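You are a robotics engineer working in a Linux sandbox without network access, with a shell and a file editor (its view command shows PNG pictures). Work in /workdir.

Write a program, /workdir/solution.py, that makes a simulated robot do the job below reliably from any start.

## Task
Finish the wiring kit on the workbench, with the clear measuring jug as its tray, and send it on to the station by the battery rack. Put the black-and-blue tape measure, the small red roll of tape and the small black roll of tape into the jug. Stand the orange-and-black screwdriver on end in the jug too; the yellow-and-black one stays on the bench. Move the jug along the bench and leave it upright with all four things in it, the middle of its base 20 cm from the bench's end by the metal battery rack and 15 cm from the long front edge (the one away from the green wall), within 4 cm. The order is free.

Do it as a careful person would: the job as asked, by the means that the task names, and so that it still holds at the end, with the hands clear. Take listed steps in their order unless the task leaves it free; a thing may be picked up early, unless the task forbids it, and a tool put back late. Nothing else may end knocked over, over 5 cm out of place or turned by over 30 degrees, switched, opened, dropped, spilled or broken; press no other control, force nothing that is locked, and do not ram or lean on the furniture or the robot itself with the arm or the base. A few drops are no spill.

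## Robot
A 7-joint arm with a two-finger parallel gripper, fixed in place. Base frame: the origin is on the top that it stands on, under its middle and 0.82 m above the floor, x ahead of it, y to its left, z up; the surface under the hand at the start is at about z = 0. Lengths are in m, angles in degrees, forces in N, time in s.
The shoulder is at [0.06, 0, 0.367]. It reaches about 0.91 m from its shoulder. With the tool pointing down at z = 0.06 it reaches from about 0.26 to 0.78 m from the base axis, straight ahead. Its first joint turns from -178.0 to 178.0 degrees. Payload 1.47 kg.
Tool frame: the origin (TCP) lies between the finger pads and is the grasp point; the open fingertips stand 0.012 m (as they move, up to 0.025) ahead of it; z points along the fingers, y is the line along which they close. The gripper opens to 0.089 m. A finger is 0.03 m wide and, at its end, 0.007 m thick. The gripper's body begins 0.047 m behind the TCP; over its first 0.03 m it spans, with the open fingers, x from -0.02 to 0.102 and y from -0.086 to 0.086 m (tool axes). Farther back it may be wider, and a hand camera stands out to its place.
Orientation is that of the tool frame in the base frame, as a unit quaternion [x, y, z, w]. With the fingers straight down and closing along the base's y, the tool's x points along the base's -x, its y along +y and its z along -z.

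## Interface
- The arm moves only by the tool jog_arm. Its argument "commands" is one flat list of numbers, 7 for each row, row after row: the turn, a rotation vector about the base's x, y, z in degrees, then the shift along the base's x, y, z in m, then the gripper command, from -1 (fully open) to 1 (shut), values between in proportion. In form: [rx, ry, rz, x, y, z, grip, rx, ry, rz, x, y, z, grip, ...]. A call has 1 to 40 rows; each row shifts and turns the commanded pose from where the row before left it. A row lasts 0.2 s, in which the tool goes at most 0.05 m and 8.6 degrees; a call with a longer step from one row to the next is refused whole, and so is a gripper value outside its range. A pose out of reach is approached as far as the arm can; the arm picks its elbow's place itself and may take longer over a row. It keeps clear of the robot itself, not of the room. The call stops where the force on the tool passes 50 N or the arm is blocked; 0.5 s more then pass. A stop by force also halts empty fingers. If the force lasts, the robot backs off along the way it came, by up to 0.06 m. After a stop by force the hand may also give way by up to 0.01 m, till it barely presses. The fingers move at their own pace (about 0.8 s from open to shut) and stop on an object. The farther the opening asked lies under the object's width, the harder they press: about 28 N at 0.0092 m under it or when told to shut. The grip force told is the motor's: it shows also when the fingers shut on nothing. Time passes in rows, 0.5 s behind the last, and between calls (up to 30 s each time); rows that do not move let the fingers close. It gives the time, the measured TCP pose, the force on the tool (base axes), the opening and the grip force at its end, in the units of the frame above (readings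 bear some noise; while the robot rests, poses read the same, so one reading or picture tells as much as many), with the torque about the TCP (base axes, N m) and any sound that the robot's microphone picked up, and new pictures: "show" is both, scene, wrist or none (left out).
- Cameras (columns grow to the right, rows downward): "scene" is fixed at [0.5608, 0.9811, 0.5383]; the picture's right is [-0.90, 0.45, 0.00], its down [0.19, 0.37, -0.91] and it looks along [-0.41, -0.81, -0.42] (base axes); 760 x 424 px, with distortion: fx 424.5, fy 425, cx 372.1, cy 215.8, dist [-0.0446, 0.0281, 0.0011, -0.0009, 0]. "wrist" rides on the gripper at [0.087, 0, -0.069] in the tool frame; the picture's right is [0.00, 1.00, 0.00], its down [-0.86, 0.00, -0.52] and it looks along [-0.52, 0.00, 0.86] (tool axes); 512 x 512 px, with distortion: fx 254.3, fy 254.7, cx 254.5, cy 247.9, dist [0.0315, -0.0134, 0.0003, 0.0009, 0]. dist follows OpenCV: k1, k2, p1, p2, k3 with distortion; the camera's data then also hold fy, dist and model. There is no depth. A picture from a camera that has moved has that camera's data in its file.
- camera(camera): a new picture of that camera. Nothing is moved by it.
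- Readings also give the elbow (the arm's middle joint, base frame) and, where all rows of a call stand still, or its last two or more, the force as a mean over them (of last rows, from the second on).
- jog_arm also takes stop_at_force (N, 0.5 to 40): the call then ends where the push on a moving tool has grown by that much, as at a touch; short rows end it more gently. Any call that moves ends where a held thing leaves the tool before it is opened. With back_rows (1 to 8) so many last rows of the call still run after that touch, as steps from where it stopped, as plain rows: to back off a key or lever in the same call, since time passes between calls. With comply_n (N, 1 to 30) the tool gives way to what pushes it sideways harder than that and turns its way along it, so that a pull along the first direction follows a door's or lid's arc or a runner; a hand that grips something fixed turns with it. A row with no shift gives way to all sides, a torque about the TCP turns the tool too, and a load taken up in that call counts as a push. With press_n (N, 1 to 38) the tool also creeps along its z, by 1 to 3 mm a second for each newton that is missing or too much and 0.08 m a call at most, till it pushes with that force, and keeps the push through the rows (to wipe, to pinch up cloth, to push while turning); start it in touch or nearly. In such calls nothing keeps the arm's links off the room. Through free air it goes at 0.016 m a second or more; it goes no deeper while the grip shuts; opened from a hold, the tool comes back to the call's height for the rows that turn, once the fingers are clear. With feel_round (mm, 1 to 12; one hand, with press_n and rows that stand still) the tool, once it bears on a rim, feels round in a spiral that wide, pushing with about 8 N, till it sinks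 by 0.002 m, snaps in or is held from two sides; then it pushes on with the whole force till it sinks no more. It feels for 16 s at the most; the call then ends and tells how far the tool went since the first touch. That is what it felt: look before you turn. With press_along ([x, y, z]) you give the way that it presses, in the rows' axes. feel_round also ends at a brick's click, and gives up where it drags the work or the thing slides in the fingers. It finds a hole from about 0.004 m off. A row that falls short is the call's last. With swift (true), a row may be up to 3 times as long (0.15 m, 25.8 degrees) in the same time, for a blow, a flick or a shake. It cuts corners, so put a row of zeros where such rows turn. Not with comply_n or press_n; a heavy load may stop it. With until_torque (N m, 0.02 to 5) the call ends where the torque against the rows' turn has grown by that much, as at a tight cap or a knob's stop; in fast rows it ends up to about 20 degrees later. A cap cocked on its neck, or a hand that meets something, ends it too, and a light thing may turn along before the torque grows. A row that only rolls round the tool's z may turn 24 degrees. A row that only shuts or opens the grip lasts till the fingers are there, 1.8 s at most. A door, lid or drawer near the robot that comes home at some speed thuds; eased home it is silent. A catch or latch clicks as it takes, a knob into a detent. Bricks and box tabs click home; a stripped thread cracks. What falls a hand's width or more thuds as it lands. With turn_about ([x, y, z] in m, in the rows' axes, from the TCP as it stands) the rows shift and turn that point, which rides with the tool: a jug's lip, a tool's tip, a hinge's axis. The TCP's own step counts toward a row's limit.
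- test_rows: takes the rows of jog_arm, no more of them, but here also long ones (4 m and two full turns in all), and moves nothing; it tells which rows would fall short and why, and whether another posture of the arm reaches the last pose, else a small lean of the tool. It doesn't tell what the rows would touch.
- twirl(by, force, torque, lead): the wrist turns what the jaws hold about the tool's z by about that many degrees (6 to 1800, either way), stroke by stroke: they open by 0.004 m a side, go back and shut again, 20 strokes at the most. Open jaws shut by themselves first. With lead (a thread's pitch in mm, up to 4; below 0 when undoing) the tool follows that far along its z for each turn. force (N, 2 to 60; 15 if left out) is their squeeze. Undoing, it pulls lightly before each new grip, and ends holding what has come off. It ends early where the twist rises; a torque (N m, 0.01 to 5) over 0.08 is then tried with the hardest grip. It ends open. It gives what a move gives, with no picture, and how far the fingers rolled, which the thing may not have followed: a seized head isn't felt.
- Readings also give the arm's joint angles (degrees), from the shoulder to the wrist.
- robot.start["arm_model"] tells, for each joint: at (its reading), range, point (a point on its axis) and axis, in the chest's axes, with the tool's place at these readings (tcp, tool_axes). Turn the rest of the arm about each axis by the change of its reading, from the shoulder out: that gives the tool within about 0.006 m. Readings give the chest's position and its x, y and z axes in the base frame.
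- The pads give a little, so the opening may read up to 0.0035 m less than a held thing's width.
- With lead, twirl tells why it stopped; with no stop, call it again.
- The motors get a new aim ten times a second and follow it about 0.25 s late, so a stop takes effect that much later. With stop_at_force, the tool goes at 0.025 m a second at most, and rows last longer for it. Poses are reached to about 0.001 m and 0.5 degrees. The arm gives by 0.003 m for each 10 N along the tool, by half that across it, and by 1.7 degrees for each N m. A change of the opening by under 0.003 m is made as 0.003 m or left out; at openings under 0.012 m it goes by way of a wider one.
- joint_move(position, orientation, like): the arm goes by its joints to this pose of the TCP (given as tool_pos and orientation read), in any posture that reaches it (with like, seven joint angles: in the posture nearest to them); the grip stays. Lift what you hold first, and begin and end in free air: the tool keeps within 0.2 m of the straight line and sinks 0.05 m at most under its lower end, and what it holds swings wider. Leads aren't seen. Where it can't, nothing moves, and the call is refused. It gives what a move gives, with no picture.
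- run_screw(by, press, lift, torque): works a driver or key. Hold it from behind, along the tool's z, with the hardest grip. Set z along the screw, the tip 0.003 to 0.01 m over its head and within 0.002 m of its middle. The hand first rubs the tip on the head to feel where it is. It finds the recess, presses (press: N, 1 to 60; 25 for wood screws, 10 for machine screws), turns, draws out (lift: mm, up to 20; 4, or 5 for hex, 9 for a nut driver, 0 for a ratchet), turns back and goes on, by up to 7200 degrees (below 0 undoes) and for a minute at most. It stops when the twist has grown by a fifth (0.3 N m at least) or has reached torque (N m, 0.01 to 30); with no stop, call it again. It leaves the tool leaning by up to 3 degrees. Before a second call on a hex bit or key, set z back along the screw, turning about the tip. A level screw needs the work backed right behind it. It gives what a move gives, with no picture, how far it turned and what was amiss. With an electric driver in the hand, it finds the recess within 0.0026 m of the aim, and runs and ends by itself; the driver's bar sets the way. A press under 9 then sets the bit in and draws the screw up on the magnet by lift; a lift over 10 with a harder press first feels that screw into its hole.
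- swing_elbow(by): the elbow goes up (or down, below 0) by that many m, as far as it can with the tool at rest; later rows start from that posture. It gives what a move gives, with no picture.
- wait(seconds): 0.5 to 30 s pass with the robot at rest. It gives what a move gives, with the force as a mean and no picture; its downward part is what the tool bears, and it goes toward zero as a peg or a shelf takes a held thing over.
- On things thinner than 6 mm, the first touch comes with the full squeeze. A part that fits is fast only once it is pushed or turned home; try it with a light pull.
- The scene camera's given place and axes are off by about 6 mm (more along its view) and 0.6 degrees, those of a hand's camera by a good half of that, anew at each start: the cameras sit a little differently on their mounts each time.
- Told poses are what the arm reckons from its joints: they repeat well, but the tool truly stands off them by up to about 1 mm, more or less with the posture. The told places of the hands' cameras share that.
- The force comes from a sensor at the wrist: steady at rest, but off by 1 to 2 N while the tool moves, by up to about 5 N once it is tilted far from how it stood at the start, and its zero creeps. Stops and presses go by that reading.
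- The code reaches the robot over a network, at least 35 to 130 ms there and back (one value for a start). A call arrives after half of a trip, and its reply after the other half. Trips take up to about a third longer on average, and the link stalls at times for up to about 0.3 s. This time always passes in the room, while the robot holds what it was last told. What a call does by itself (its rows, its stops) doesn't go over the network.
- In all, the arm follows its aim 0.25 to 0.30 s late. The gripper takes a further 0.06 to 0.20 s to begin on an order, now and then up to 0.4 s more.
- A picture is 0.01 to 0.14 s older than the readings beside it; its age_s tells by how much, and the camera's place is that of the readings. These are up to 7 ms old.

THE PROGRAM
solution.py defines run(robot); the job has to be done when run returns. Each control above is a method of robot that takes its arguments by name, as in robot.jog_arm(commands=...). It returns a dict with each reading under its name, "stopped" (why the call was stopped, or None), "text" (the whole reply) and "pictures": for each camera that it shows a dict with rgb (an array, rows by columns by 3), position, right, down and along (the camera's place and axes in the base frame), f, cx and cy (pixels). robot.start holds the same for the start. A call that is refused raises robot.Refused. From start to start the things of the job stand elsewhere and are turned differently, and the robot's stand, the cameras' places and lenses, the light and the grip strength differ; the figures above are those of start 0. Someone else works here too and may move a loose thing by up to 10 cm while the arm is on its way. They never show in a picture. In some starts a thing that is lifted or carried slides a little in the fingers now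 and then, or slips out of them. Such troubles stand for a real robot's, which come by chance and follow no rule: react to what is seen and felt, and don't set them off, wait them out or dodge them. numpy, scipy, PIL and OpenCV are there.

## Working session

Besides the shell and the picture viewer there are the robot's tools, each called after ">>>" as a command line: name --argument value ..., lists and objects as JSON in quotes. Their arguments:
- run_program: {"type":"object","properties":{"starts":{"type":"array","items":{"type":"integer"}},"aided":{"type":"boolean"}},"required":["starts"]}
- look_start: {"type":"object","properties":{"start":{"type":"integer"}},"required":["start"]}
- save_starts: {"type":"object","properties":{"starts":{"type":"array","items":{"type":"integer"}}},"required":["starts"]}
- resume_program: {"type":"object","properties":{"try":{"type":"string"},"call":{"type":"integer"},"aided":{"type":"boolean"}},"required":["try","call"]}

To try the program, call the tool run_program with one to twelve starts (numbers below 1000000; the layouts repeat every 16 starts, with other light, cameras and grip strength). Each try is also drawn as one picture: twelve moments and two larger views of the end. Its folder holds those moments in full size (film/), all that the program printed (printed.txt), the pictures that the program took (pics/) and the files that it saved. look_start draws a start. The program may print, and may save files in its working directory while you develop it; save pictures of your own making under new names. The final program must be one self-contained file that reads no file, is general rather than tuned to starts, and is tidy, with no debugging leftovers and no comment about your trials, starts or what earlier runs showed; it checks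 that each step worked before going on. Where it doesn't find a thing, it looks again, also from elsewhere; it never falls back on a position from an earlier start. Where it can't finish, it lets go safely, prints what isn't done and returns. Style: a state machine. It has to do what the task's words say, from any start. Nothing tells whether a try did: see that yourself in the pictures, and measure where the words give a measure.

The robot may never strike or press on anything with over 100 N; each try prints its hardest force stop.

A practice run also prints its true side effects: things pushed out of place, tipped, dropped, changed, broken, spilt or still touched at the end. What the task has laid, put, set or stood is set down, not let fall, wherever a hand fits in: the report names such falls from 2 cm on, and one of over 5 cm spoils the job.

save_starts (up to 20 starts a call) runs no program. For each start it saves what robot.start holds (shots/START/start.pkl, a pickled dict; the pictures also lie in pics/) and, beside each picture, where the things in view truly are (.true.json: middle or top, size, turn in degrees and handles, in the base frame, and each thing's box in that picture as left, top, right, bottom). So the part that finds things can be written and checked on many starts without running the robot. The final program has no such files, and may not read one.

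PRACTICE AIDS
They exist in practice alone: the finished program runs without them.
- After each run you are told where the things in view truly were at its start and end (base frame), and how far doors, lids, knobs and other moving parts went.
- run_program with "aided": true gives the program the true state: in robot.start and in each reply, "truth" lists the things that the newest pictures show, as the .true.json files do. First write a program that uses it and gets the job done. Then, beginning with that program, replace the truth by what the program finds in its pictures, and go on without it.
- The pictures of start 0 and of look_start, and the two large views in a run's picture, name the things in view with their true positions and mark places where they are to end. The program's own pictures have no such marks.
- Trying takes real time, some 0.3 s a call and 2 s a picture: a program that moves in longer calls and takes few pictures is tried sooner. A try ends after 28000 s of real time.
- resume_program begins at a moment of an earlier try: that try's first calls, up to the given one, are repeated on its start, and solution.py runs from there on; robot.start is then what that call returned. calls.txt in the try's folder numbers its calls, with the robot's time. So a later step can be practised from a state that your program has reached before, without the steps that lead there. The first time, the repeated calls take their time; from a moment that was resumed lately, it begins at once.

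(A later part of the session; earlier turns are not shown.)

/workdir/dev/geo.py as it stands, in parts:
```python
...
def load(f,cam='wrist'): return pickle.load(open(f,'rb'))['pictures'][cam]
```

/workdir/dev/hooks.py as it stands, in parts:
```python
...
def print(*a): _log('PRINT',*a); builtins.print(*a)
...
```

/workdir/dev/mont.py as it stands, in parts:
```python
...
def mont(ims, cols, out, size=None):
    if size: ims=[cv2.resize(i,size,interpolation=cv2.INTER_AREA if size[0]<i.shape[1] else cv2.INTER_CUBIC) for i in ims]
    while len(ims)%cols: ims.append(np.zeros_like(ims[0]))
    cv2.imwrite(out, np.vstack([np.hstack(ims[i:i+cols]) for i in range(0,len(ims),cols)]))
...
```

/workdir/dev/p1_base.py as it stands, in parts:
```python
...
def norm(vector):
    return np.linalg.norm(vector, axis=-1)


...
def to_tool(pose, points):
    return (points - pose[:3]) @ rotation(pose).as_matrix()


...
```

View /workdir/runs/007_start1/film.png

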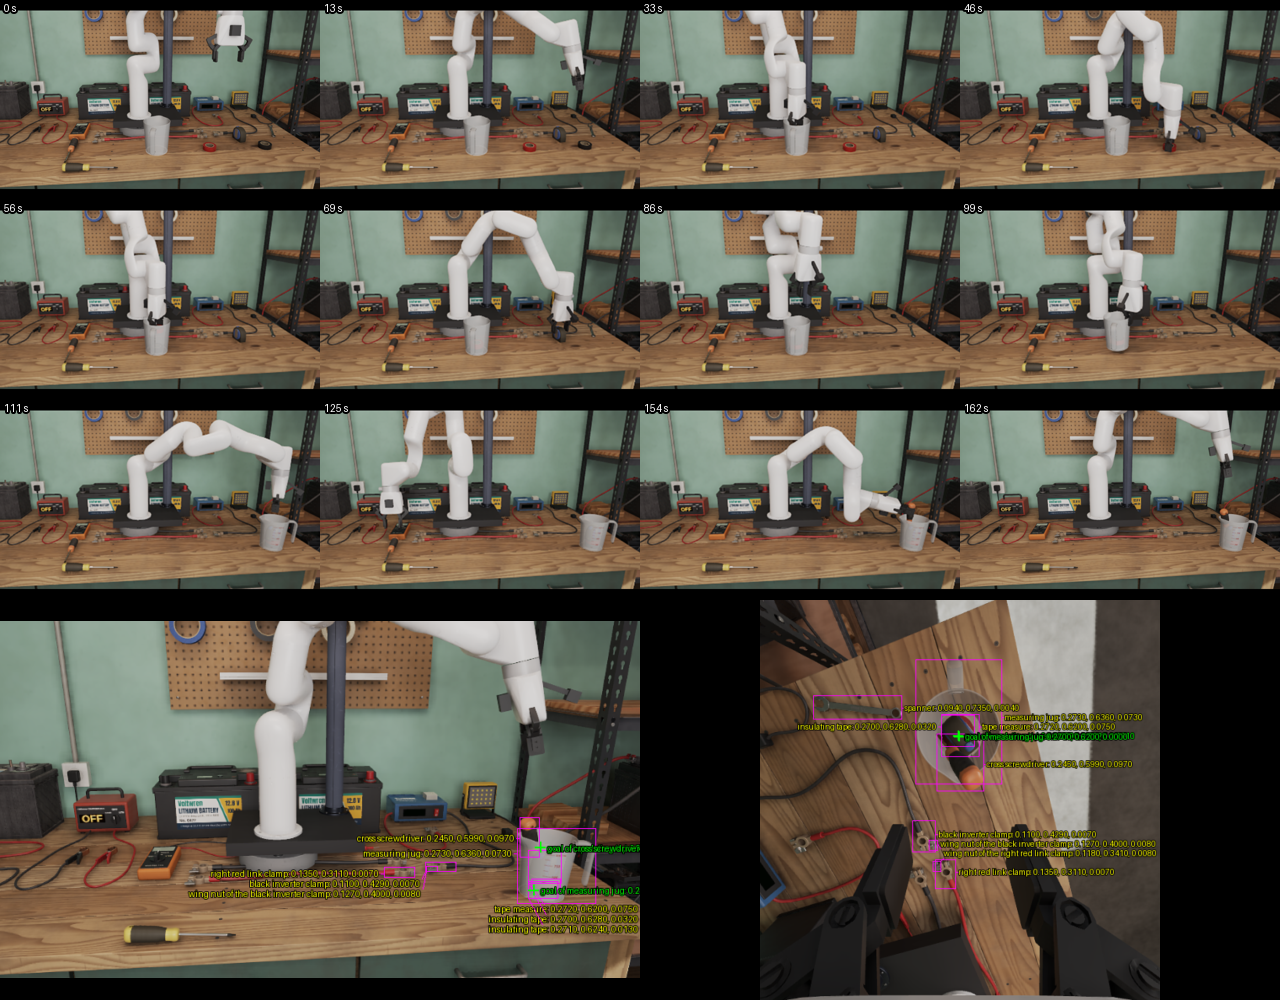

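>>> run_program --starts '[16,18,19,20,21,22,23,24]' --aided true

```text
start 16: the program ran to its end; ended at 259 s after 170 calls; force stops 0; side effects: none; picture: runs/008_start16/film.png
truly, at the start (base frame, m): tape measure middle [0.232, 0.523, 0.033], turned 99.0 degrees; measuring jug middle [0.28, 0.094, 0.073], turned 67.0 degrees; insulating tape middle [0.383, 0.363, 0.01], turned -119.0 degrees; insulating tape middle [0.371, 0.484, 0.01], turned 168.0 degrees; cross screwdriver middle [0.3, -0.299, 0.015], turned -89.0 degrees; wing nut of the black inverter clamp middle [0.127, 0.399, 0.008], turned to 0.0 degrees (shut 0.0, open 180.0); wing nut of the right red link clamp middle [0.118, 0.341, 0.008], turned to -0.0 degrees (shut 0.0, open 180.0); right red link clamp middle [0.135, 0.311, 0.007], turned -90.0 degrees; black inverter clamp middle [0.11, 0.429, 0.007], turned 90.0 degrees; right black link clamp middle [0.065, 0.311, 0.007], turned -90.0 degrees; wing nut of the right black link clamp middle [0.048, 0.341, 0.008], turned to -0.0 degrees (shut 0.0, open 180.0)
truly, at the end (base frame, m): tape measure middle [0.27, 0.628, 0.075], turned 54.0 degrees; measuring jug middle [0.283, 0.626, 0.073], turned 38.0 degrees; insulating tape middle [0.271, 0.633, 0.032], turned -167.0 degrees; insulating tape middle [0.272, 0.632, 0.013], turned 117.0 degrees; cross screwdriver middle [0.287, 0.595, 0.095], turned 45.0 degrees; black inverter clamp middle [0.11, 0.429, 0.007], turned 90.0 degrees; wing nut of the black inverter clamp middle [0.127, 0.399, 0.008], turned to 0.0 degrees (shut 0.0, open 180.0); wing nut of the right red link clamp middle [0.118, 0.341, 0.008], turned to -0.0 degrees (shut 0.0, open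 180.0); spanner middle [0.094, 0.735, 0.004], turned 155.0 degrees; right red link clamp middle [0.135, 0.311, 0.007], turned -90.0 degrees
truly, parts that move: wing nut of the black inverter clamp turns from 0 (shut) to 180 (open) degrees: 0 at the start, 0 to 0 on the way, 0 at the end; wing nut of the right red link clamp turns from 0 (shut) to 180 (open) degrees: -0 at the start, -0 to -0 on the way, -0 at the end; wing nut of the right black link clamp turns from 0 (shut) to 180 (open) degrees: -0 at the start, -0 to -0 on the way, -0 at the end; multimeter dial turns from -50 (shut) to 50 (open) degrees: 0 at the start, 0 to 0 on the way, 0 at the end; wing nut of the left red link clamp turns from 0 (shut) to 180 (open) degrees: 0 at the start, 0 to 0 on the way, 0 at the end; wing nut of the left black link clamp turns from 0 (shut) to 180 (open) degrees: 0 at the start, 0 to 0 on the way, 0 at the end; right bench drawer slides from 0 (shut) to 360 (open) mm: 0 at the start, 0 to 0 on the way, 0 at the end; middle bench drawer slides from 0 (shut) to 360 (open) mm: 0 at the start, 0 to 0 on the way, 0 at the end
Setback: the arm was stopped: stopped in row 5: the held thing left the tool; the commanded pose is now the measured one
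Setback: the fingers met something on the way to the screwdriver
Setback: the fingers met something on the way to the screwdriver
Setback: the fingers met something on the way to the screwdriver
Setback: the fingers met something on the way to the screwdriver
Done: the jug stands at its place with all four things in it.

start 18: the program ran to its end; ended at 158 s after 109 calls; force stops 0; side effects: none; picture: runs/008_start18/film.png
truly, at the start (base frame, m): tape measure middle [0.275, 0.245, 0.033], turned -76.0 degrees; measuring jug middle [0.317, 0.074, 0.073], turned 92.0 degrees; insulating tape middle [0.37, 0.399, 0.01], turned 139.0 degrees; insulating tape middle [0.277, 0.511, 0.01], turned 91.0 degrees; cross screwdriver middle [0.206, -0.2, 0.015], turned 90.0 degrees; workbench top [0.0, -0.13, 0.0], turned 90.0 degrees; wing nut of the black inverter clamp middle [0.127, 0.4, 0.008], turned to 0.0 degrees (shut 0.0, open 180.0); right red link clamp middle [0.135, 0.311, 0.007], turned -90.0 degrees
truly, at the end (base frame, m): tape measure middle [0.275, 0.618, 0.075], turned -106.0 degrees; measuring jug middle [0.279, 0.631, 0.073], turned 62.0 degrees; insulating tape middle [0.273, 0.616, 0.032], turned 107.0 degrees; insulating tape middle [0.273, 0.618, 0.013], turned 47.0 degrees; cross screwdriver middle [0.239, 0.605, 0.098], turned 98.0 degrees; workbench top [0.0, -0.13, 0.0], turned 90.0 degrees; black inverter clamp middle [0.11, 0.429, 0.007], turned 90.0 degrees; wing nut of the black inverter clamp middle [0.127, 0.4, 0.008], turned to 0.0 degrees (shut 0.0, open 180.0); wing nut of the right red link clamp middle [0.118, 0.341, 0.008], turned to -0.0 degrees (shut 0.0, open 180.0); spanner middle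 [0.094, 0.735, 0.004], turned 155.0 degrees; right red link clamp middle [0.135, 0.311, 0.007], turned -90.0 degrees
truly, parts that move: wing nut of the black inverter clamp turns from 0 (shut) to 180 (open) degrees: 0 at the start, 0 to 0 on the way, 0 at the end; wing nut of the right red link clamp turns from 0 (shut) to 180 (open) degrees: -0 at the start, -0 to -0 on the way, -0 at the end; wing nut of the right black link clamp turns from 0 (shut) to 180 (open) degrees: -0 at the start, -0 to -0 on the way, -0 at the end; multimeter dial turns from -50 (shut) to 50 (open) degrees: 0 at the start, 0 to 0 on the way, 0 at the end; wing nut of the left red link clamp turns from 0 (shut) to 180 (open) degrees: 0 at the start, 0 to 0 on the way, 0 at the end; wing nut of the left black link clamp turns from 0 (shut) to 180 (open) degrees: 0 at the start, 0 to 0 on the way, 0 at the end; right bench drawer slides from 0 (shut) to 360 (open) mm: 0 at the start, 0 to 0 on the way, 0 at the end; middle bench drawer slides from 0 (shut) to 360 (open) mm: 0 at the start, 0 to 0 on the way, 0 at the end
Done: the jug stands at its place with all four things in it.

start 19: the program ran to its end; ended at 164 s after 109 calls; force stops 0; side effects: none; picture: runs/008_start19/film.png
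truly, at the start (base frame, m): tape measure middle [0.337, 0.754, 0.033], turned -84.0 degrees; measuring jug middle [0.352, 0.059, 0.073], turned -179.0 degrees; insulating tape middle [0.356, 0.248, 0.01], turned -10.0 degrees; insulating tape middle [0.377, 0.59, 0.01], turned 143.0 degrees; cross screwdriver middle [0.224, -0.309, 0.015], turned 94.0 degrees; workbench top [0.0, -0.13, 0.0], turned 90.0 degrees
truly, at the end (base frame, m): tape measure middle [0.265, 0.613, 0.075], turned -107.0 degrees; measuring jug middle [0.253, 0.625, 0.073], turned 154.0 degrees; insulating tape middle [0.265, 0.621, 0.032], turned -46.0 degrees; insulating tape middle [0.266, 0.621, 0.013], turned 107.0 degrees; cross screwdriver middle [0.287, 0.586, 0.102], turned 36.0 degrees; workbench top [0.0, -0.13, 0.0], turned 90.0 degrees; black inverter clamp middle [0.11, 0.429, 0.007], turned 90.0 degrees; wing nut of the black inverter clamp middle [0.127, 0.4, 0.008], turned to 0.0 degrees (shut 0.0, open 180.0); spanner middle [0.094, 0.735, 0.004], turned 155.0 degrees; wing nut of the right red link clamp middle [0.118, 0.341, 0.008], turned to -0.0 degrees (shut 0.0, open 180.0); right red link clamp middle [0.135, 0.311, 0.007], turned -90.0 degrees
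truly, parts that move: wing nut of the right red link clamp turns from 0 (shut) to 180 (open) degrees: -0 at the start, -0 to -0 on the way, -0 at the end; wing nut of the black inverter clamp turns from 0 (shut) to 180 (open) degrees: 0 at the start, 0 to 0 on the way, 0 at the end; wing nut of the right black link clamp turns from 0 (shut) to 180 (open) degrees: -0 at the start, -0 to -0 on the way, -0 at the end; multimeter dial turns from -50 (shut) to 50 (open) degrees: 0 at the start, 0 to 0 on the way, 0 at the end; wing nut of the left red link clamp turns from 0 (shut) to 180 (open) degrees: 0 at the start, 0 to 0 on the way, 0 at the end; wing nut of the left black link clamp turns from 0 (shut) to 180 (open) degrees: 0 at the start, 0 to 0 on the way, 0 at the end; right bench drawer slides from 0 (shut) to 360 (open) mm: 0 at the start, 0 to 0 on the way, 0 at the end; middle bench drawer slides from 0 (shut) to 360 (open) mm: 0 at the start, 0 to 0 on the way, 0 at the end
Done: the jug stands at its place with all four things in it.

start 20: the program ran to its end; ended at 198 s after 141 calls; force stops 0; side effects: none; picture: runs/008_start20/film.png
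truly, at the start (base frame, m): tape measure middle [0.244, 0.36, 0.033], turned 23.0 degrees; measuring jug middle [0.255, 0.108, 0.073], turned 85.0 degrees; insulating tape middle [0.388, 0.143, 0.01], turned 43.0 degrees; insulating tape middle [0.295, 0.483, 0.01], turned 107.0 degrees; cross screwdriver middle [0.267, -0.396, 0.015], turned -10.0 degrees; workbench top [0.0, -0.13, 0.0], turned 90.0 degrees
truly, at the end (base frame, m): tape measure middle [0.276, 0.62, 0.058], turned 42.0 degrees; measuring jug middle [0.276, 0.634, 0.073], turned 85.0 degrees; insulating tape middle [0.274, 0.621, 0.032], turned 33.0 degrees; insulating tape middle [0.274, 0.62, 0.013], turned 107.0 degrees; cross screwdriver middle [0.238, 0.621, 0.099], turned 78.0 degrees; workbench top [0.0, -0.13, 0.0], turned 90.0 degrees; black inverter clamp middle [0.11, 0.429, 0.007], turned 90.0 degrees; wing nut of the black inverter clamp middle [0.127, 0.4, 0.008], turned to 0.0 degrees (shut 0.0, open 180.0); spanner middle [0.094, 0.735, 0.004], turned 155.0 degrees; wing nut of the right red link clamp middle [0.118, 0.341, 0.008], turned to -0.0 degrees (shut 0.0, open 180.0); right red link clamp middle [0.135, 0.311, 0.007], turned -90.0 degrees
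truly, parts that move: wing nut of the right red link clamp turns from 0 (shut) to 180 (open) degrees: -0 at the start, -0 to -0 on the way, -0 at the end; wing nut of the black inverter clamp turns from 0 (shut) to 180 (open) degrees: 0 at the start, 0 to 0 on the way, 0 at the end; wing nut of the right black link clamp turns from 0 (shut) to 180 (open) degrees: -0 at the start, -0 to -0 on the way, -0 at the end; multimeter dial turns from -50 (shut) to 50 (open) degrees: 0 at the start, 0 to 0 on the way, 0 at the end; wing nut of the left red link clamp turns from 0 (shut) to 180 (open) degrees: 0 at the start, 0 to 0 on the way, 0 at the end; wing nut of the left black link clamp turns from 0 (shut) to 180 (open) degrees: 0 at the start, 0 to 0 on the way, 0 at the end; right bench drawer slides from 0 (shut) to 360 (open) mm: 0 at the start, 0 to 0 on the way, 0 at the end; middle bench drawer slides from 0 (shut) to 360 (open) mm: 0 at the start, 0 to 0 on the way, 0 at the end
Setback: the arm was stopped: stopped in row 5: the held thing left the tool; the commanded pose is now the measured one
Setback: the arm was stopped: stopped in row 23: the held thing left the tool; the commanded pose is now the measured one
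Done: the jug stands at its place with all four things in it.

start 21: the program ran to its end; ended at 171 s after 110 calls; force stops 0; side effects: none; picture: runs/008_start21/film.png
truly, at the start (base frame, m): tape measure middle [0.327, 0.336, 0.033], turned 139.0 degrees; measuring jug middle [0.354, 0.036, 0.073], turned -90.0 degrees; insulating tape middle [0.401, 0.216, 0.01], turned -87.0 degrees; insulating tape middle [0.255, 0.542, 0.01], turned -14.0 degrees; cross screwdriver middle [0.325, -0.377, 0.015], turned 178.0 degrees; workbench top [0.0, -0.13, 0.0], turned 90.0 degrees
truly, at the end (base frame, m): tape measure middle [0.268, 0.617, 0.075], turned 59.0 degrees; measuring jug middle [0.255, 0.611, 0.073], turned -151.0 degrees; insulating tape middle [0.268, 0.617, 0.032], turned -165.0 degrees; insulating tape middle [0.268, 0.618, 0.013], turned -75.0 degrees; cross screwdriver middle [0.236, 0.609, 0.102], turned 86.0 degrees; workbench top [0.0, -0.13, 0.0], turned 90.0 degrees; black inverter clamp middle [0.11, 0.429, 0.007], turned 90.0 degrees; wing nut of the black inverter clamp middle [0.127, 0.4, 0.008], turned to 0.0 degrees (shut 0.0, open 180.0); wing nut of the right red link clamp middle [0.118, 0.341, 0.008], turned to -0.0 degrees (shut 0.0, open 180.0); spanner middle [0.094, 0.735, 0.004], turned 155.0 degrees; right red link clamp middle [0.135, 0.311, 0.007], turned -90.0 degrees
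truly, parts that move: wing nut of the right red link clamp turns from 0 (shut) to 180 (open) degrees: -0 at the start, -0 to -0 on the way, -0 at the end; wing nut of the black inverter clamp turns from 0 (shut) to 180 (open) degrees: 0 at the start, 0 to 0 on the way, 0 at the end; wing nut of the right black link clamp turns from 0 (shut) to 180 (open) degrees: -0 at the start, -0 to -0 on the way, -0 at the end; multimeter dial turns from -50 (shut) to 50 (open) degrees: 0 at the start, 0 to 0 on the way, 0 at the end; wing nut of the left red link clamp turns from 0 (shut) to 180 (open) degrees: 0 at the start, 0 to 0 on the way, 0 at the end; wing nut of the left black link clamp turns from 0 (shut) to 180 (open) degrees: 0 at the start, 0 to 0 on the way, 0 at the end; right bench drawer slides from 0 (shut) to 360 (open) mm: 0 at the start, 0 to 0 on the way, 0 at the end; middle bench drawer slides from 0 (shut) to 360 (open) mm: 0 at the start, 0 to 0 on the way, 0 at the end
Done: the jug stands at its place with all four things in it.

start 22: the program ran to its end; ended at 230 s after 163 calls; force stops 0; side effects: none; picture: runs/008_start22/film.png
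truly, at the start (base frame, m): tape measure middle [0.309, 0.399, 0.033], turned -65.0 degrees; measuring jug middle [0.24, 0.102, 0.073], turned 18.0 degrees; insulating tape middle [0.286, 0.259, 0.01], turned 165.0 degrees; insulating tape middle [0.176, 0.619, 0.01], turned 78.0 degrees; cross screwdriver middle [0.201, -0.136, 0.015], turned -98.0 degrees; workbench top [-0.05, -0.13, 0.0], turned 90.0 degrees
truly, at the end (base frame, m): tape measure middle [0.219, 0.609, 0.075], turned -57.0 degrees; measuring jug middle [0.216, 0.635, 0.073], turned 101.0 degrees; insulating tape middle [0.216, 0.614, 0.032], turned -125.0 degrees; insulating tape middle [0.216, 0.614, 0.013], turned 145.0 degrees; cross screwdriver middle [0.097, 0.555, 0.008], turned 92.0 degrees; workbench top [-0.05, -0.13, 0.0], turned 90.0 degrees; black inverter clamp middle [0.06, 0.429, 0.007], turned 90.0 degrees; wing nut of the black inverter clamp middle [0.077, 0.399, 0.008], turned to 0.0 degrees (shut 0.0, open 180.0); spanner middle [0.044, 0.735, 0.004], turned 155.0 degrees; right red link clamp middle [0.085, 0.311, 0.007], turned -90.0 degrees
truly, parts that move: wing nut of the right red link clamp turns from 0 (shut) to 180 (open) degrees: -0 at the start, -0 to -0 on the way, -0 at the end; wing nut of the black inverter clamp turns from 0 (shut) to 180 (open) degrees: 0 at the start, 0 to 0 on the way, 0 at the end; wing nut of the left red link clamp turns from 0 (shut) to 180 (open) degrees: 0 at the start, 0 to 0 on the way, 0 at the end; multimeter dial turns from -50 (shut) to 50 (open) degrees: 0 at the start, 0 to 0 on the way, 0 at the end; wing nut of the left black link clamp turns from 0 (shut) to 180 (open) degrees: 0 at the start, 0 to 0 on the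 way, 0 at the end; right bench drawer slides from 0 (shut) to 360 (open) mm: 0 at the start, 0 to 0 on the way, 0 at the end; wing nut of the right black link clamp turns from 0 (shut) to 180 (open) degrees: -0 at the start, -0 to -0 on the way, -0 at the end; middle bench drawer slides from 0 (shut) to 360 (open) mm: 0 at the start, 0 to 0 on the way, 0 at the end
Setback: the arm was stopped: stopped in row 5: the held thing left the tool; the commanded pose is now the measured one
Done: the jug stands at its place with all four things in it.

start 23: the program ran to its end; ended at 181 s after 132 calls; force stops 0; side effects: none; picture: runs/008_start23/film.png
truly, at the start (base frame, m): tape measure middle [0.23, 0.382, 0.033], turned -97.0 degrees; measuring jug middle [0.35, 0.058, 0.073], turned -170.0 degrees; insulating tape middle [0.307, 0.293, 0.01], turned 173.0 degrees; insulating tape middle [0.392, 0.542, 0.01], turned -23.0 degrees; cross screwdriver middle [0.249, -0.196, 0.015], turned 133.0 degrees; workbench top [0.0, -0.18, 0.0], turned 90.0 degrees
truly, at the end (base frame, m): tape measure middle [0.26, 0.569, 0.075], turned -117.0 degrees; measuring jug middle [0.254, 0.573, 0.073], turned 175.0 degrees; insulating tape middle [0.261, 0.57, 0.032], turned 138.0 degrees; insulating tape middle [0.26, 0.573, 0.013], turned -33.0 degrees; cross screwdriver middle [0.283, 0.544, 0.096], turned 40.0 degrees; workbench top [0.0, -0.18, 0.0], turned 90.0 degrees; black inverter clamp middle [0.11, 0.379, 0.007], turned 90.0 degrees; wing nut of the black inverter clamp middle [0.127, 0.35, 0.008], turned to 0.0 degrees (shut 0.0, open 180.0); spanner middle [0.094, 0.685, 0.004], turned 155.0 degrees; wing nut of the right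 red link clamp middle [0.118, 0.291, 0.008], turned to -0.0 degrees (shut 0.0, open 180.0); right red link clamp middle [0.135, 0.261, 0.007], turned -90.0 degrees
truly, parts that move: wing nut of the black inverter clamp turns from 0 (shut) to 180 (open) degrees: 0 at the start, 0 to 0 on the way, 0 at the end; wing nut of the right red link clamp turns from 0 (shut) to 180 (open) degrees: -0 at the start, -0 to -0 on the way, -0 at the end; wing nut of the right black link clamp turns from 0 (shut) to 180 (open) degrees: -0 at the start, -0 to -0 on the way, -0 at the end; wing nut of the left red link clamp turns from 0 (shut) to 180 (open) degrees: 0 at the start, 0 to 0 on the way, 0 at the end; multimeter dial turns from -50 (shut) to 50 (open) degrees: 0 at the start, 0 to 0 on the way, 0 at the end; wing nut of the left black link clamp turns from 0 (shut) to 180 (open) degrees: 0 at the start, 0 to 0 on the way, 0 at the end; right bench drawer slides from 0 (shut) to 360 (open) mm: 0 at the start, 0 to 0 on the way, 0 at the end; middle bench drawer slides from 0 (shut) to 360 (open) mm: 0 at the start, 0 to 0 on the way, 0 at the end
Done: the jug stands at its place with all four things in it.

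start 24: the program ran to its end; ended at 176 s after 121 calls; force stops 0; side effects: none; picture: runs/008_start24/film.png
truly, at the start (base frame, m): tape measure middle [0.226, 0.552, 0.033], turned 0.0 degrees; measuring jug middle [0.35, 0.068, 0.073], turned 91.0 degrees; insulating tape middle [0.202, 0.387, 0.01], turned -125.0 degrees; insulating tape middle [0.294, 0.237, 0.01], turned 114.0 degrees; cross screwdriver middle [0.292, -0.299, 0.015], turned -177.0 degrees; workbench top [0.0, -0.18, 0.0], turned 90.0 degrees; wing nut of the black inverter clamp middle [0.127, 0.35, 0.008], turned to 0.0 degrees (shut 0.0, open 180.0); black inverter clamp middle [0.11, 0.379, 0.007], turned 90.0 degrees; wing nut of the right red link clamp middle [0.118, 0.291, 0.008], turned to -0.0 degrees (shut 0.0, open 180.0); right red link clamp middle [0.135, 0.261, 0.007], turned -90.0 degrees
truly, at the end (base frame, m): tape measure middle [0.273, 0.572, 0.075], turned 74.0 degrees; measuring jug middle [0.258, 0.575, 0.073], turned 165.0 degrees; insulating tape middle [0.272, 0.572, 0.032], turned -43.0 degrees; insulating tape middle [0.27, 0.572, 0.013], turned 177.0 degrees; cross screwdriver middle [0.293, 0.542, 0.1], turned 45.0 degrees; workbench top [0.0, -0.18, 0.0], turned 90.0 degrees; black inverter clamp middle [0.11, 0.379, 0.007], turned 90.0 degrees; wing nut of the black inverter clamp middle [0.127, 0.35, 0.008], turned to 0.0 degrees (shut 0.0, open 180.0); spanner middle [0.094, 0.685, 0.004], turned 155.0 degrees; wing nut of the right red link clamp middle [0.118, 0.291, 0.008], turned to -0.0 degrees (shut 0.0, open 180.0); right red link clamp middle [0.135, 0.261, 0.007], turned -90.0 degrees
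truly, parts that move: wing nut of the black inverter clamp turns from 0 (shut) to 180 (open) degrees: 0 at the start, 0 to 0 on the way, 0 at the end; wing nut of the right red link clamp turns from 0 (shut) to 180 (open) degrees: -0 at the start, -0 to -0 on the way, -0 at the end; wing nut of the right black link clamp turns from 0 (shut) to 180 (open) degrees: -0 at the start, -0 to -0 on the way, -0 at the end; wing nut of the left red link clamp turns from 0 (shut) to 180 (open) degrees: 0 at the start, 0 to 0 on the way, 0 at the end; multimeter dial turns from -50 (shut) to 50 (open) degrees: 0 at the start, 0 to 0 on the way, 0 at the end; wing nut of the left black link clamp turns from 0 (shut) to 180 (open) degrees: 0 at the start, 0 to 0 on the way, 0 at the end; right bench drawer slides from 0 (shut) to 360 (open) mm: 0 at the start, 0 to 0 on the way, 0 at the end; middle bench drawer slides from 0 (shut) to 360 (open) mm: 0 at the start, 0 to 0 on the way, 0 at the end
Setback: the fingers met something on the way to the screwdriver
Done: the jug stands at its place with all four things in it.
```

```bash
cd /workdir; for s in 22 16 24; do echo == $s; sed -n '/> reach screwdriver/,$p' runs/008_start$s/log.txt | grep -v '^> choose' | sed -e 's/jug([^)]*)//' -e 's/the commanded pose.*//' -e 's/the force on the tool changed.*//' | cut -c1-150; done
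```

```text
== 22
> reach screwdriver t131.9 [0.204, 0.556, 0.3] [75.0, 15.0, 0.0] gap 0.022 Fz 0.0 J [77, 11, -2, 112, 1, 41, 0] elb 0.64
  look L30_reach_screwdriver 0.0s scr(0.201 -0.136 -98 s0.00 e0) 
  plan take the screwdriver #0 of 58 cost 5.12 legs 4 [0.216, -0.062, 0.035, 82.0, -20.0, 12.0] 0.058
  look L31_reach_screwdriver 0.0s scr(0.201 -0.136 -98 s0.00 e0) 
  feel left 0.0010 None
  look L32_reach_screwdriver 0.0s scr(0.201 -0.136 -98 s0.00 e0) 
> grip screwdriver t146.7 [0.215, -0.062, 0.036] [81.0, -20.0, 12.0] gap 0.0581 Fz 1.0 J [-18, 14, 4, 168, -72, 23, -25] elb 0.64
> stand screwdriver t148.0 [0.215, -0.062, 0.036] [81.0, -20.0, 12.0] gap 0.0318 Fz 0.8 J [-18, 14, 4, 168, -72, 23, -25] elb 0.64
  plan carry the screwdriver #0 of 3 cost 2.20 legs 4 [0.17, 0.429, 0.15, 75.585, -20.107, 0.0] 
  look L33_stand_screwdriver 0.0s 
  plan stand the screwdriver in the jug #0 of 59 cost 0.77 legs 3 [0.243, 0.603, 0.181, 75.585, 70.888, -3.874] 
  feel left 0.1093 stopped in row 16: 
  plan stand the screwdriver in the jug #0 of 59 cost 1.18 legs 3 [0.184, 0.603, 0.182, 75.585, 68.897, 3.874] 
  feel left 0.0481 stopped in row 29: 
  plan stand the screwdriver in the jug #0 of 59 cost 1.32 legs 3 [0.235, 0.623, 0.18, 75.585, 73.336, -2.035] 
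  feel left 0.1139 stopped in row 16: 
  plan stand the screwdriver in the jug #0 of 59 cost 1.48 legs 3 [0.193, 0.582, 0.183, 75.585, 66.449, 2.035] 
  feel left 0.0093 stopped in row 36: 
  look L34_stand_screwdriver 0.0s 
> let_go screwdriver t195.7 [0.193, 0.583, 0.182] [76.0, 67.0, 2.0] gap 0.0318 Fz -0.1 J [76, 43, 2, 133, 1, -62, 1] elb 0.54
> check_jug screwdriver t199.7 [0.178, 0.52, 0.33] [76.0, 67.0, 2.0] gap 0.0539 Fz -0.6 J [74, 6, 4, 153, 2, -46, 1] elb 0.65
  look L35_check_jug_screwdriver 0.0s 
  look L36_check_jug_screwdriver 0.0s 
> reach jug t203.3 [0.227, 0.604, 0.36] [75.0, 15.0, 0.0] gap 0.0539 Fz 0.3 J [74, 18, 1, 92, 0, 54, 0] elb 0.63
  look L37_reach_jug 0.0s  scr(0.100 0.465 0 up s0.00 e90)
  plan take the jug #0 of 48 cost 0.31 legs 4 [0.19, 0.645, 0.136, 113.0, 0.0, -3.5] 0.028
  look L38_reach_jug 0.0s  scr(0.100 0.465 0 up s0.00 e90)
  feel left 0.0004 None
  look L39_reach_jug 0.0s  scr(0.100 0.465 0 up s0.00 e90)
> grip jug t213.1 [0.191, 0.645, 0.136] [113.0, 0.0, -4.0] gap 0.028 Fz 0.6 J [75, 48, 6, 79, -9, 51, -28] elb 0.52
> move_jug jug t214.3 [0.191, 0.646, 0.137] [113.0, 0.0, -4.0] gap 0.0049 Fz 0.7 J [75, 48, 6, 79, -9, 51, -28] elb 0.52
  plan set the jug down #0 of 72 cost 1.58 legs 3 [0.167, 0.598, 0.137, 112.935, 0.085, -3.657] 
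  feel left 0.0088 stopped in row 6: 
> let_go jug t223.0 [0.166, 0.598, 0.144] [113.0, 0.0, -4.0] gap 0.0046 Fz -1.5 J [76, 38, 6, 96, -11, 45, -25] elb 0.57
> check_jug jug t225.4 [0.164, 0.596, 0.193] [113.0, 0.0, -4.0] gap 0.0206 Fz 0.3 J [75, 33, 8, 95, -10, 51, -26] elb 0.58
  look L40_check_jug_jug 0.0s 
  look L41_check_jug_jug 0.0s 
> finish jug t229.5 [0.202, 0.557, 0.36] [76.0, 15.0, 0.0] gap 0.0206 Fz 0.2 J [76, 8, 0, 106, 0, 51, 0] elb 0.65
PRINT Done: the jug stands at its place with all four things in it.
== 16
> reach screwdriver t114.7 [0.249, 0.558, 0.301] [71.0, 15.0, -0.0] gap 0.0208 Fz 0.1 J [69, 14, 2, 109, -1, 42, 1] elb 0.64
  look L26_reach_screwdriver 0.0s scr(0.300 -0.299 -89 s0.00 e0) 
  plan take the screwdriver #0 of 174 cost 5.37 legs 4 [0.299, -0.229, 0.03, 91.0, -10.0, 0.0] 0.045
  look L27_reach_screwdriver 0.0s scr(0.300 -0.299 -89 s0.00 e0) 
  feel left 0.0006 None
  look L28_reach_screwdriver 0.0s scr(0.300 -0.299 -89 s0.00 e0) 
> grip screwdriver t129.9 [0.298, -0.229, 0.03] [91.0, -10.0, 0.0] gap 0.0447 Fz 1.0 J [-16, 28, -33, 154, -55, -10, -80] elb 0.60
> stand screwdriver t131.2 [0.298, -0.229, 0.029] [91.0, -10.0, -0.0] gap 0.0336 Fz 1.2 J [-16, 29, -33, 154, -55, -11, -80] elb 0.60
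  plan carry the screwdriver #0 of 3 cost 2.20 legs 4 [0.208, 0.431, 0.15, 71.114, -9.899, 0.0] 
PRINT Setback: the arm was stopped: stopped in row 5: the held thing left the tool; 
> recover screwdriver t133.0 [0.301, -0.129, 0.099] [88.0, -10.0, -0.0] gap 0.0181 Fz 0.6 J [-24, -1, -8, 168, -49, 12, -72] elb 0.66
  look L29_recover_screwdriver 0.0s  scr(0.308 -0.290 -90 s0.00 e0)
> reach screwdriver t141.0 [0.332, -0.146, 0.34] [-28.0, -3.0, -0.0] gap 0.05 Fz 0.3 J [-29, -30, 1, 142, 0, 71, 0] elb 0.65
  look L30_reach_screwdriver 0.0s  scr(0.308 -0.290 -90 s0.00 e0)
  plan take the screwdriver #0 of 174 cost 7.35 legs 4 [0.308, -0.22, 0.03, 90.0, -10.0, 0.0] 0.045
  look L31_reach_screwdriver 0.0s  scr(0.308 -0.290 -90 s0.00 e0)
  feel left 0.0206 stopped in row 14: 
  look L32_reach_screwdriver 0.0s  scr(0.308 -0.290 -90 s0.00 e0)
PRINT Setback: the fingers met something on the way to the screwdriver
> recover screwdriver t153.5 [0.308, -0.217, 0.05] [90.0, -10.0, -0.0] gap 0.0447 Fz 0.4 J [-18, 21, -28, 156, -52, -3, -81] elb 0.62
> reach screwdriver t157.8 [0.308, -0.205, 0.27] [90.0, -10.0, -0.0] gap 0.0447 Fz 0.4 J [-24, -30, -11, 156, -18, 50, -112] elb 0.65
  look L33_reach_screwdriver 0.0s  scr(0.308 -0.290 -90 s0.00 e0)
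  plan take the screwdriver #0 of 174 cost 7.33 legs 4 [0.308, -0.227, 0.03, 90.0, -10.0, 0.0] 0.045
  look L34_reach_screwdriver 0.0s  scr(0.308 -0.290 -90 s0.00 e0)
  feel left 0.0124 stopped in row 15: 
  look L35_reach_screwdriver 0.0s  scr(0.308 -0.290 -90 s0.00 e0)
PRINT Setback: the fingers met something on the way to the screwdriver
> recover screwdriver t172.0 [0.308, -0.224, 0.042] [90.0, -10.0, 0.0] gap 0.0447 Fz 0.3 J [-19, 24, -28, 154, -53, -4, -81] elb 0.62
> reach screwdriver t176.3 [0.308, -0.214, 0.271] [90.0, -10.0, -0.0] gap 0.0447 Fz 0.1 J [-26, -29, -11, 155, -18, 49, -114] elb 0.65
  look L36_reach_screwdriver 0.0s  scr(0.308 -0.290 -90 s0.00 e0)
  plan take the screwdriver #0 of 174 cost 6.18 legs 4 [0.308, -0.222, 0.028, 90.0, 0.0, 0.0] 0.045
  look L37_reach_screwdriver 0.0s  scr(0.308 -0.290 -90 s0.00 e0)
  feel left 0.0140 stopped in row 16: 
  look L38_reach_screwdriver 0.0s  scr(0.308 -0.290 -90 s0.00 e0)
PRINT Setback: the fingers met something on the way to the screwdriver
> recover screwdriver t190.3 [0.31, -0.223, 0.041] [90.0, -0.0, -0.0] gap 0.0447 Fz 2.2 J [-28, 21, -8, 153, 27, 6, -152] elb 0.62
> reach screwdriver t194.9 [0.308, -0.222, 0.27] [90.0, -0.0, -0.0] gap 0.0447 Fz 0.1 J [-17, -25, -24, 149, -12, 54, -122] elb 0.65
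  look L39_reach_screwdriver 0.0s  scr(0.308 -0.290 -90 s0.00 e0)
  plan take the screwdriver #0 of 174 cost 6.54 legs 4 [0.308, -0.216, 0.031, 90.0, -20.0, 0.0] 0.045
  look L40_reach_screwdriver 0.0s  scr(0.308 -0.290 -90 s0.00 e0)
  feel left 0.0114 stopped in row 16: 
  look L41_reach_screwdriver 0.0s  scr(0.308 -0.290 -90 s0.00 e0)
PRINT Setback: the fingers met something on the way to the screwdriver
> recover screwdriver t209.7 [0.309, -0.213, 0.042] [90.0, -20.0, -0.0] gap 0.0447 Fz 1.4 J [-40, 21, -2, 149, -106, 14, -27] elb 0.62
> reach screwdriver t214.0 [0.308, -0.191, 0.27] [90.0, -20.0, 0.0] gap 0.0447 Fz 0.2 J [-23, -35, -5, 161, -28, 48, -99] elb 0.64
  look L42_reach_screwdriver 0.0s  scr(0.308 -0.290 -90 s0.00 e0)
  plan take the screwdriver #0 of 174 cost 6.35 legs 4 [0.308, -0.229, 0.028, 90.0, 0.0, 0.0] 0.045
  look L43_reach_screwdriver 0.0s  scr(0.308 -0.290 -90 s0.00 e0)
  feel left 0.0010 None
  look L44_reach_screwdriver 0.0s  scr(0.308 -0.290 -90 s0.00 e0)
> grip screwdriver t228.0 [0.309, -0.23, 0.028] [90.0, -0.0, -0.0] gap 0.0447 Fz -0.2 J [-32, 25, -4, 152, 28, 4, -155] elb 0.61
> stand screwdriver t229.3 [0.309, -0.23, 0.028] [90.0, 0.0, -0.0] gap 0.0336 Fz 0.0 J [-32, 25, -4, 152, 28, 5, -155] elb 0.61
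  plan carry the screwdriver #0 of 3 cost 2.20 legs 4 [0.208, 0.431, 0.15, 71.114, 0.405, 0.0] 
  look L45_stand_screwdriver 0.0s 
  plan stand the screwdriver in the jug #0 of 28 cost 0.94 legs 3 [0.295, 0.593, 0.166, 71.114, 89.634, -3.925] 
  feel left 0.0108 stopped in row 36: 
  look L46_stand_screwdriver 0.0s 
> let_go screwdriver t250.2 [0.296, 0.594, 0.167] [71.0, 90.0, -4.0] gap 0.0332 Fz -0.3 J [67, 68, 0, 108, -5, -86, -3] elb 0.43
> check_jug screwdriver t254.7 [0.273, 0.527, 0.331] [71.0, 90.0, -4.0] gap 0.0552 Fz -0.8 J [44, 35, 24, 141, -7, -81, -17] elb 0.58
  look L47_check_jug_screwdriver 0.0s 
  look L48_check_jug_screwdriver 0.0s 
> finish screwdriver t259.1 [0.25, 0.555, 0.361] [71.0, 15.0, 0.0] gap 0.0552 Fz -0.3 J [68, 10, 3, 103, -1, 51, 0] elb 0.65
PRINT Done: the jug stands at its place with all four things in it.
== 24
> reach screwdriver t116.5 [0.247, 0.508, 0.3] [70.0, 15.0, 0.0] gap 0.0209 Fz -0.1 J [64, 5, 6, 120, 0, 39, 0] elb 0.65
  look L26_reach_screwdriver 0.0s scr(0.292 -0.299 -177 s0.00 e0) 
  plan take the screwdriver #0 of 174 cost 3.30 legs 4 [0.362, -0.295, 0.03, 3.0, -10.0, 0.0] 0.045
  look L27_reach_screwdriver 0.0s scr(0.292 -0.299 -177 s0.00 e0) 
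  feel left 0.0092 stopped in row 16: 
  look L28_reach_screwdriver 0.0s scr(0.292 -0.299 -177 s0.00 e0) 
PRINT Setback: the fingers met something on the way to the screwdriver
> recover screwdriver t129.1 [0.364, -0.294, 0.039] [3.0, -10.0, 0.0] gap 0.0448 Fz -0.1 J [-41, 31, -1, 130, -14, 27, -32] elb 0.59
> reach screwdriver t133.3 [0.375, -0.294, 0.27] [3.0, -10.0, 0.0] gap 0.0448 Fz -0.3 J [-41, 2, 1, 123, -7, 62, -39] elb 0.66
  look L29_reach_screwdriver 0.0s scr(0.292 -0.299 -177 s0.00 e0) 
  plan take the screwdriver #0 of 174 cost 3.26 legs 4 [0.37, -0.295, 0.03, 3.0, -10.0, 0.0] 0.045
  look L30_reach_screwdriver 0.0s scr(0.292 -0.299 -177 s0.00 e0) 
  feel left 0.0018 None
  look L31_reach_screwdriver 0.0s scr(0.292 -0.299 -177 s0.00 e0) 
> grip screwdriver t143.8 [0.371, -0.296, 0.03] [3.0, -10.0, 0.0] gap 0.0448 Fz 0.0 J [-41, 33, -1, 128, -14, 26, -31] elb 0.58
> stand screwdriver t145.0 [0.371, -0.296, 0.03] [3.0, -10.0, 0.0] gap 0.0334 Fz 0.2 J [-41, 33, -1, 128, -14, 26, -32] elb 0.58
  plan carry the screwdriver #0 of 6 cost 1.20 legs 5 [0.202, 0.384, 0.15, 69.639, -9.752, 0.0] 
  look L32_stand_screwdriver 0.0s 
  plan stand the screwdriver in the jug #0 of 68 cost 0.82 legs 3 [0.295, 0.55, 0.185, 69.639, 80.622, -3.983] 
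  feel left 0.0104 stopped in row 37: 
  look L33_stand_screwdriver 0.0s 
> let_go screwdriver t167.3 [0.295, 0.551, 0.185] [70.0, 81.0, -4.0] gap 0.0334 Fz -0.8 J [65, 55, 0, 126, -4, -82, -4] elb 0.49
> check_jug screwdriver t171.6 [0.27, 0.485, 0.33] [70.0, 81.0, -4.0] gap 0.0551 Fz -0.7 J [63, 20, 2, 152, -5, -73, -4] elb 0.62
  look L34_check_jug_screwdriver 0.0s 
  look L35_check_jug_screwdriver 0.0s 
> finish screwdriver t176.1 [0.249, 0.509, 0.36] [70.0, 15.0, 0.0] gap 0.0551 Fz 0.1 J [62, 2, 7, 114, 0, 49, 0] elb 0.66
PRINT Done: the jug stands at its place with all four things in it.
```

View /workdir/runs/008_start22/film.png

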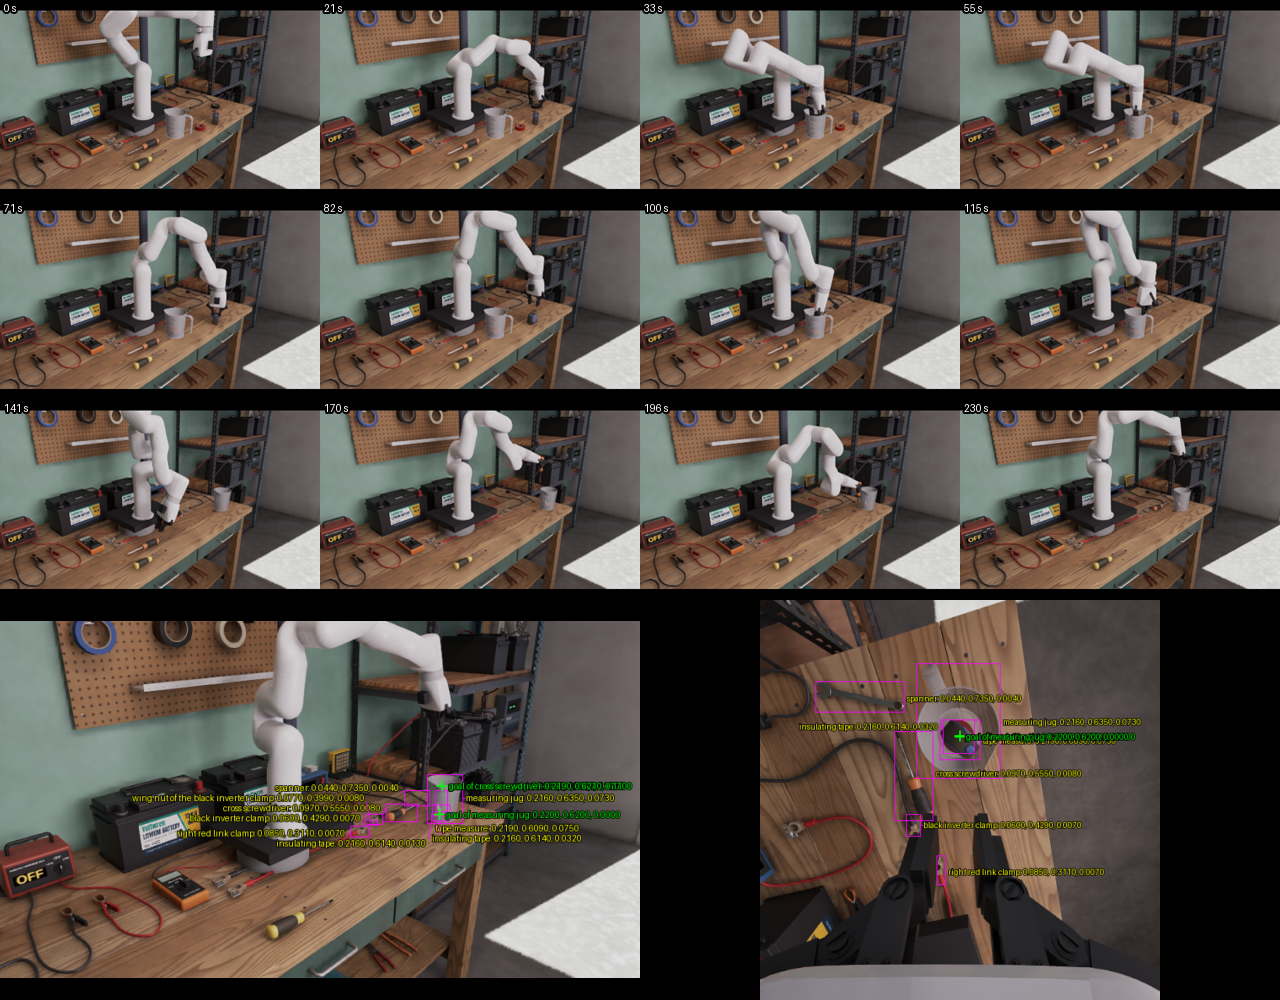

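```bash
cd /workdir; cat > dev/ld.py <<'E'
import sys,pickle,glob,numpy as np,cv2,types,os
def lib(parts=('p1_base','p2_arm')):
    m=types.ModuleType('sol'); sys.modules['sol']=m
    exec(compile(''.join(open(f'/workdir/dev/{p}.py').read() for p in parts),'sol','exec'),m.__dict__); return m
def looks(d):
    L=pickle.load(open(f'{d}/looks.pkl','rb'))
    for l in L: l['path']=f"{d}/{l['name']}.png"; l['run']=os.path.basename(d)
    return L
def pic(l): return dict(l['cam'],rgb=cv2.imread(l['path'])[:,:,::-1].copy())
E
python - <<'E'
import sys; sys.path.insert(0,'/workdir/dev')
from ld import *; from mont import mont
S=lib()
for s in (16,18,19,20,21,22,23,24):
    for l in looks(f'runs/008_start{s}'):
        if l['load'] and l['load']['thing']['kind']=='screwdriver':
            t=l['seen'].get('screwdriver')
            if not t: print(s,l['name'],'unseen'); continue
            c,h=np.array(t['centre']),np.array(t['handles'][0]); 
            ct=S.to_tool(l['pose'],c[None])[0]; ht=S.to_tool(l['pose'],h[None])[0]; d=(ct-ht)/np.linalg.norm(ct-ht)
            print(s,l['name'],'tip',(ct+0.102*d).round(3),'expected',l['load']['points'][-1].round(3),'gap',l['gap'],'jug',l['known']['jug']['centre'][:2])
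L=looks('runs/008_start22')
mont([cv2.imread(L[i]['path']) for i in (32,33,34,35)]+[cv2.imread(l['path']) for l in looks('runs/008_start16') if l['name'][:3] in ('L31','L32','L45','L46')],4,'v/a.png',(440,440))
E
```

```text
16 L45_stand_screwdriver tip [-0.163 -0.002  0.011] expected [-0.163 -0.001  0.011] gap 0.0336 jug [0.284, 0.629]
16 L46_stand_screwdriver tip [-0.163 -0.001  0.011] expected [-0.163 -0.001  0.011] gap 0.0332 jug [0.284, 0.629]
18 L29_stand_screwdriver tip [-0.168  0.002  0.042] expected [-0.168  0.     0.044] gap 0.0336 jug [0.279, 0.632]
18 L30_stand_screwdriver tip [-0.168  0.003  0.043] expected [-0.168  0.     0.044] gap 0.0333 jug [0.279, 0.632]
19 L29_stand_screwdriver tip [-0.168  0.002  0.045] expected [-0.168 -0.001  0.046] gap 0.0331 jug [0.253, 0.625]
19 L30_stand_screwdriver tip [-0.166 -0.002  0.044] expected [-0.168 -0.001  0.046] gap 0.0331 jug [0.253, 0.625]
20 L37_stand_screwdriver tip [-0.166  0.     0.046] expected [-0.166 -0.001  0.045] gap 0.0335 jug [0.276, 0.634]
20 L38_stand_screwdriver tip [-0.167 -0.     0.043] expected [-0.166 -0.001  0.045] gap 0.0335 jug [0.276, 0.634]
21 L29_stand_screwdriver tip [-0.168 -0.002  0.045] expected [-0.167  0.     0.045] gap 0.0335 jug [0.255, 0.612]
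21 L30_stand_screwdriver tip [-0.168  0.002  0.042] expected [-0.167  0.     0.045] gap 0.0335 jug [0.255, 0.612]
22 L33_stand_screwdriver tip [-0.154 -0.001  0.094] expected [-0.16   0.001  0.081] gap 0.0318 jug [0.219, 0.637]
22 L34_stand_screwdriver tip [-0.159  0.     0.091] expected [-0.16   0.001  0.081] gap 0.0318 jug [0.241, 0.682]
23 L29_stand_screwdriver tip [-0.149  0.002  0.098] expected [-0.168 -0.     0.045] gap 0.0324 jug [0.255, 0.575]
23 L30_stand_screwdriver tip [-0.159 -0.001  0.079] expected [-0.168 -0.     0.045] gap 0.0321 jug [0.264, 0.601]
24 L32_stand_screwdriver tip [-0.176 -0.003  0.044] expected [-0.176  0.     0.045] gap 0.0334 jug [0.258, 0.575]
24 L33_stand_screwdriver tip [-0.176 -0.002  0.043] expected [-0.176  0.     0.045] gap 0.0334 jug [0.258, 0.575]
```

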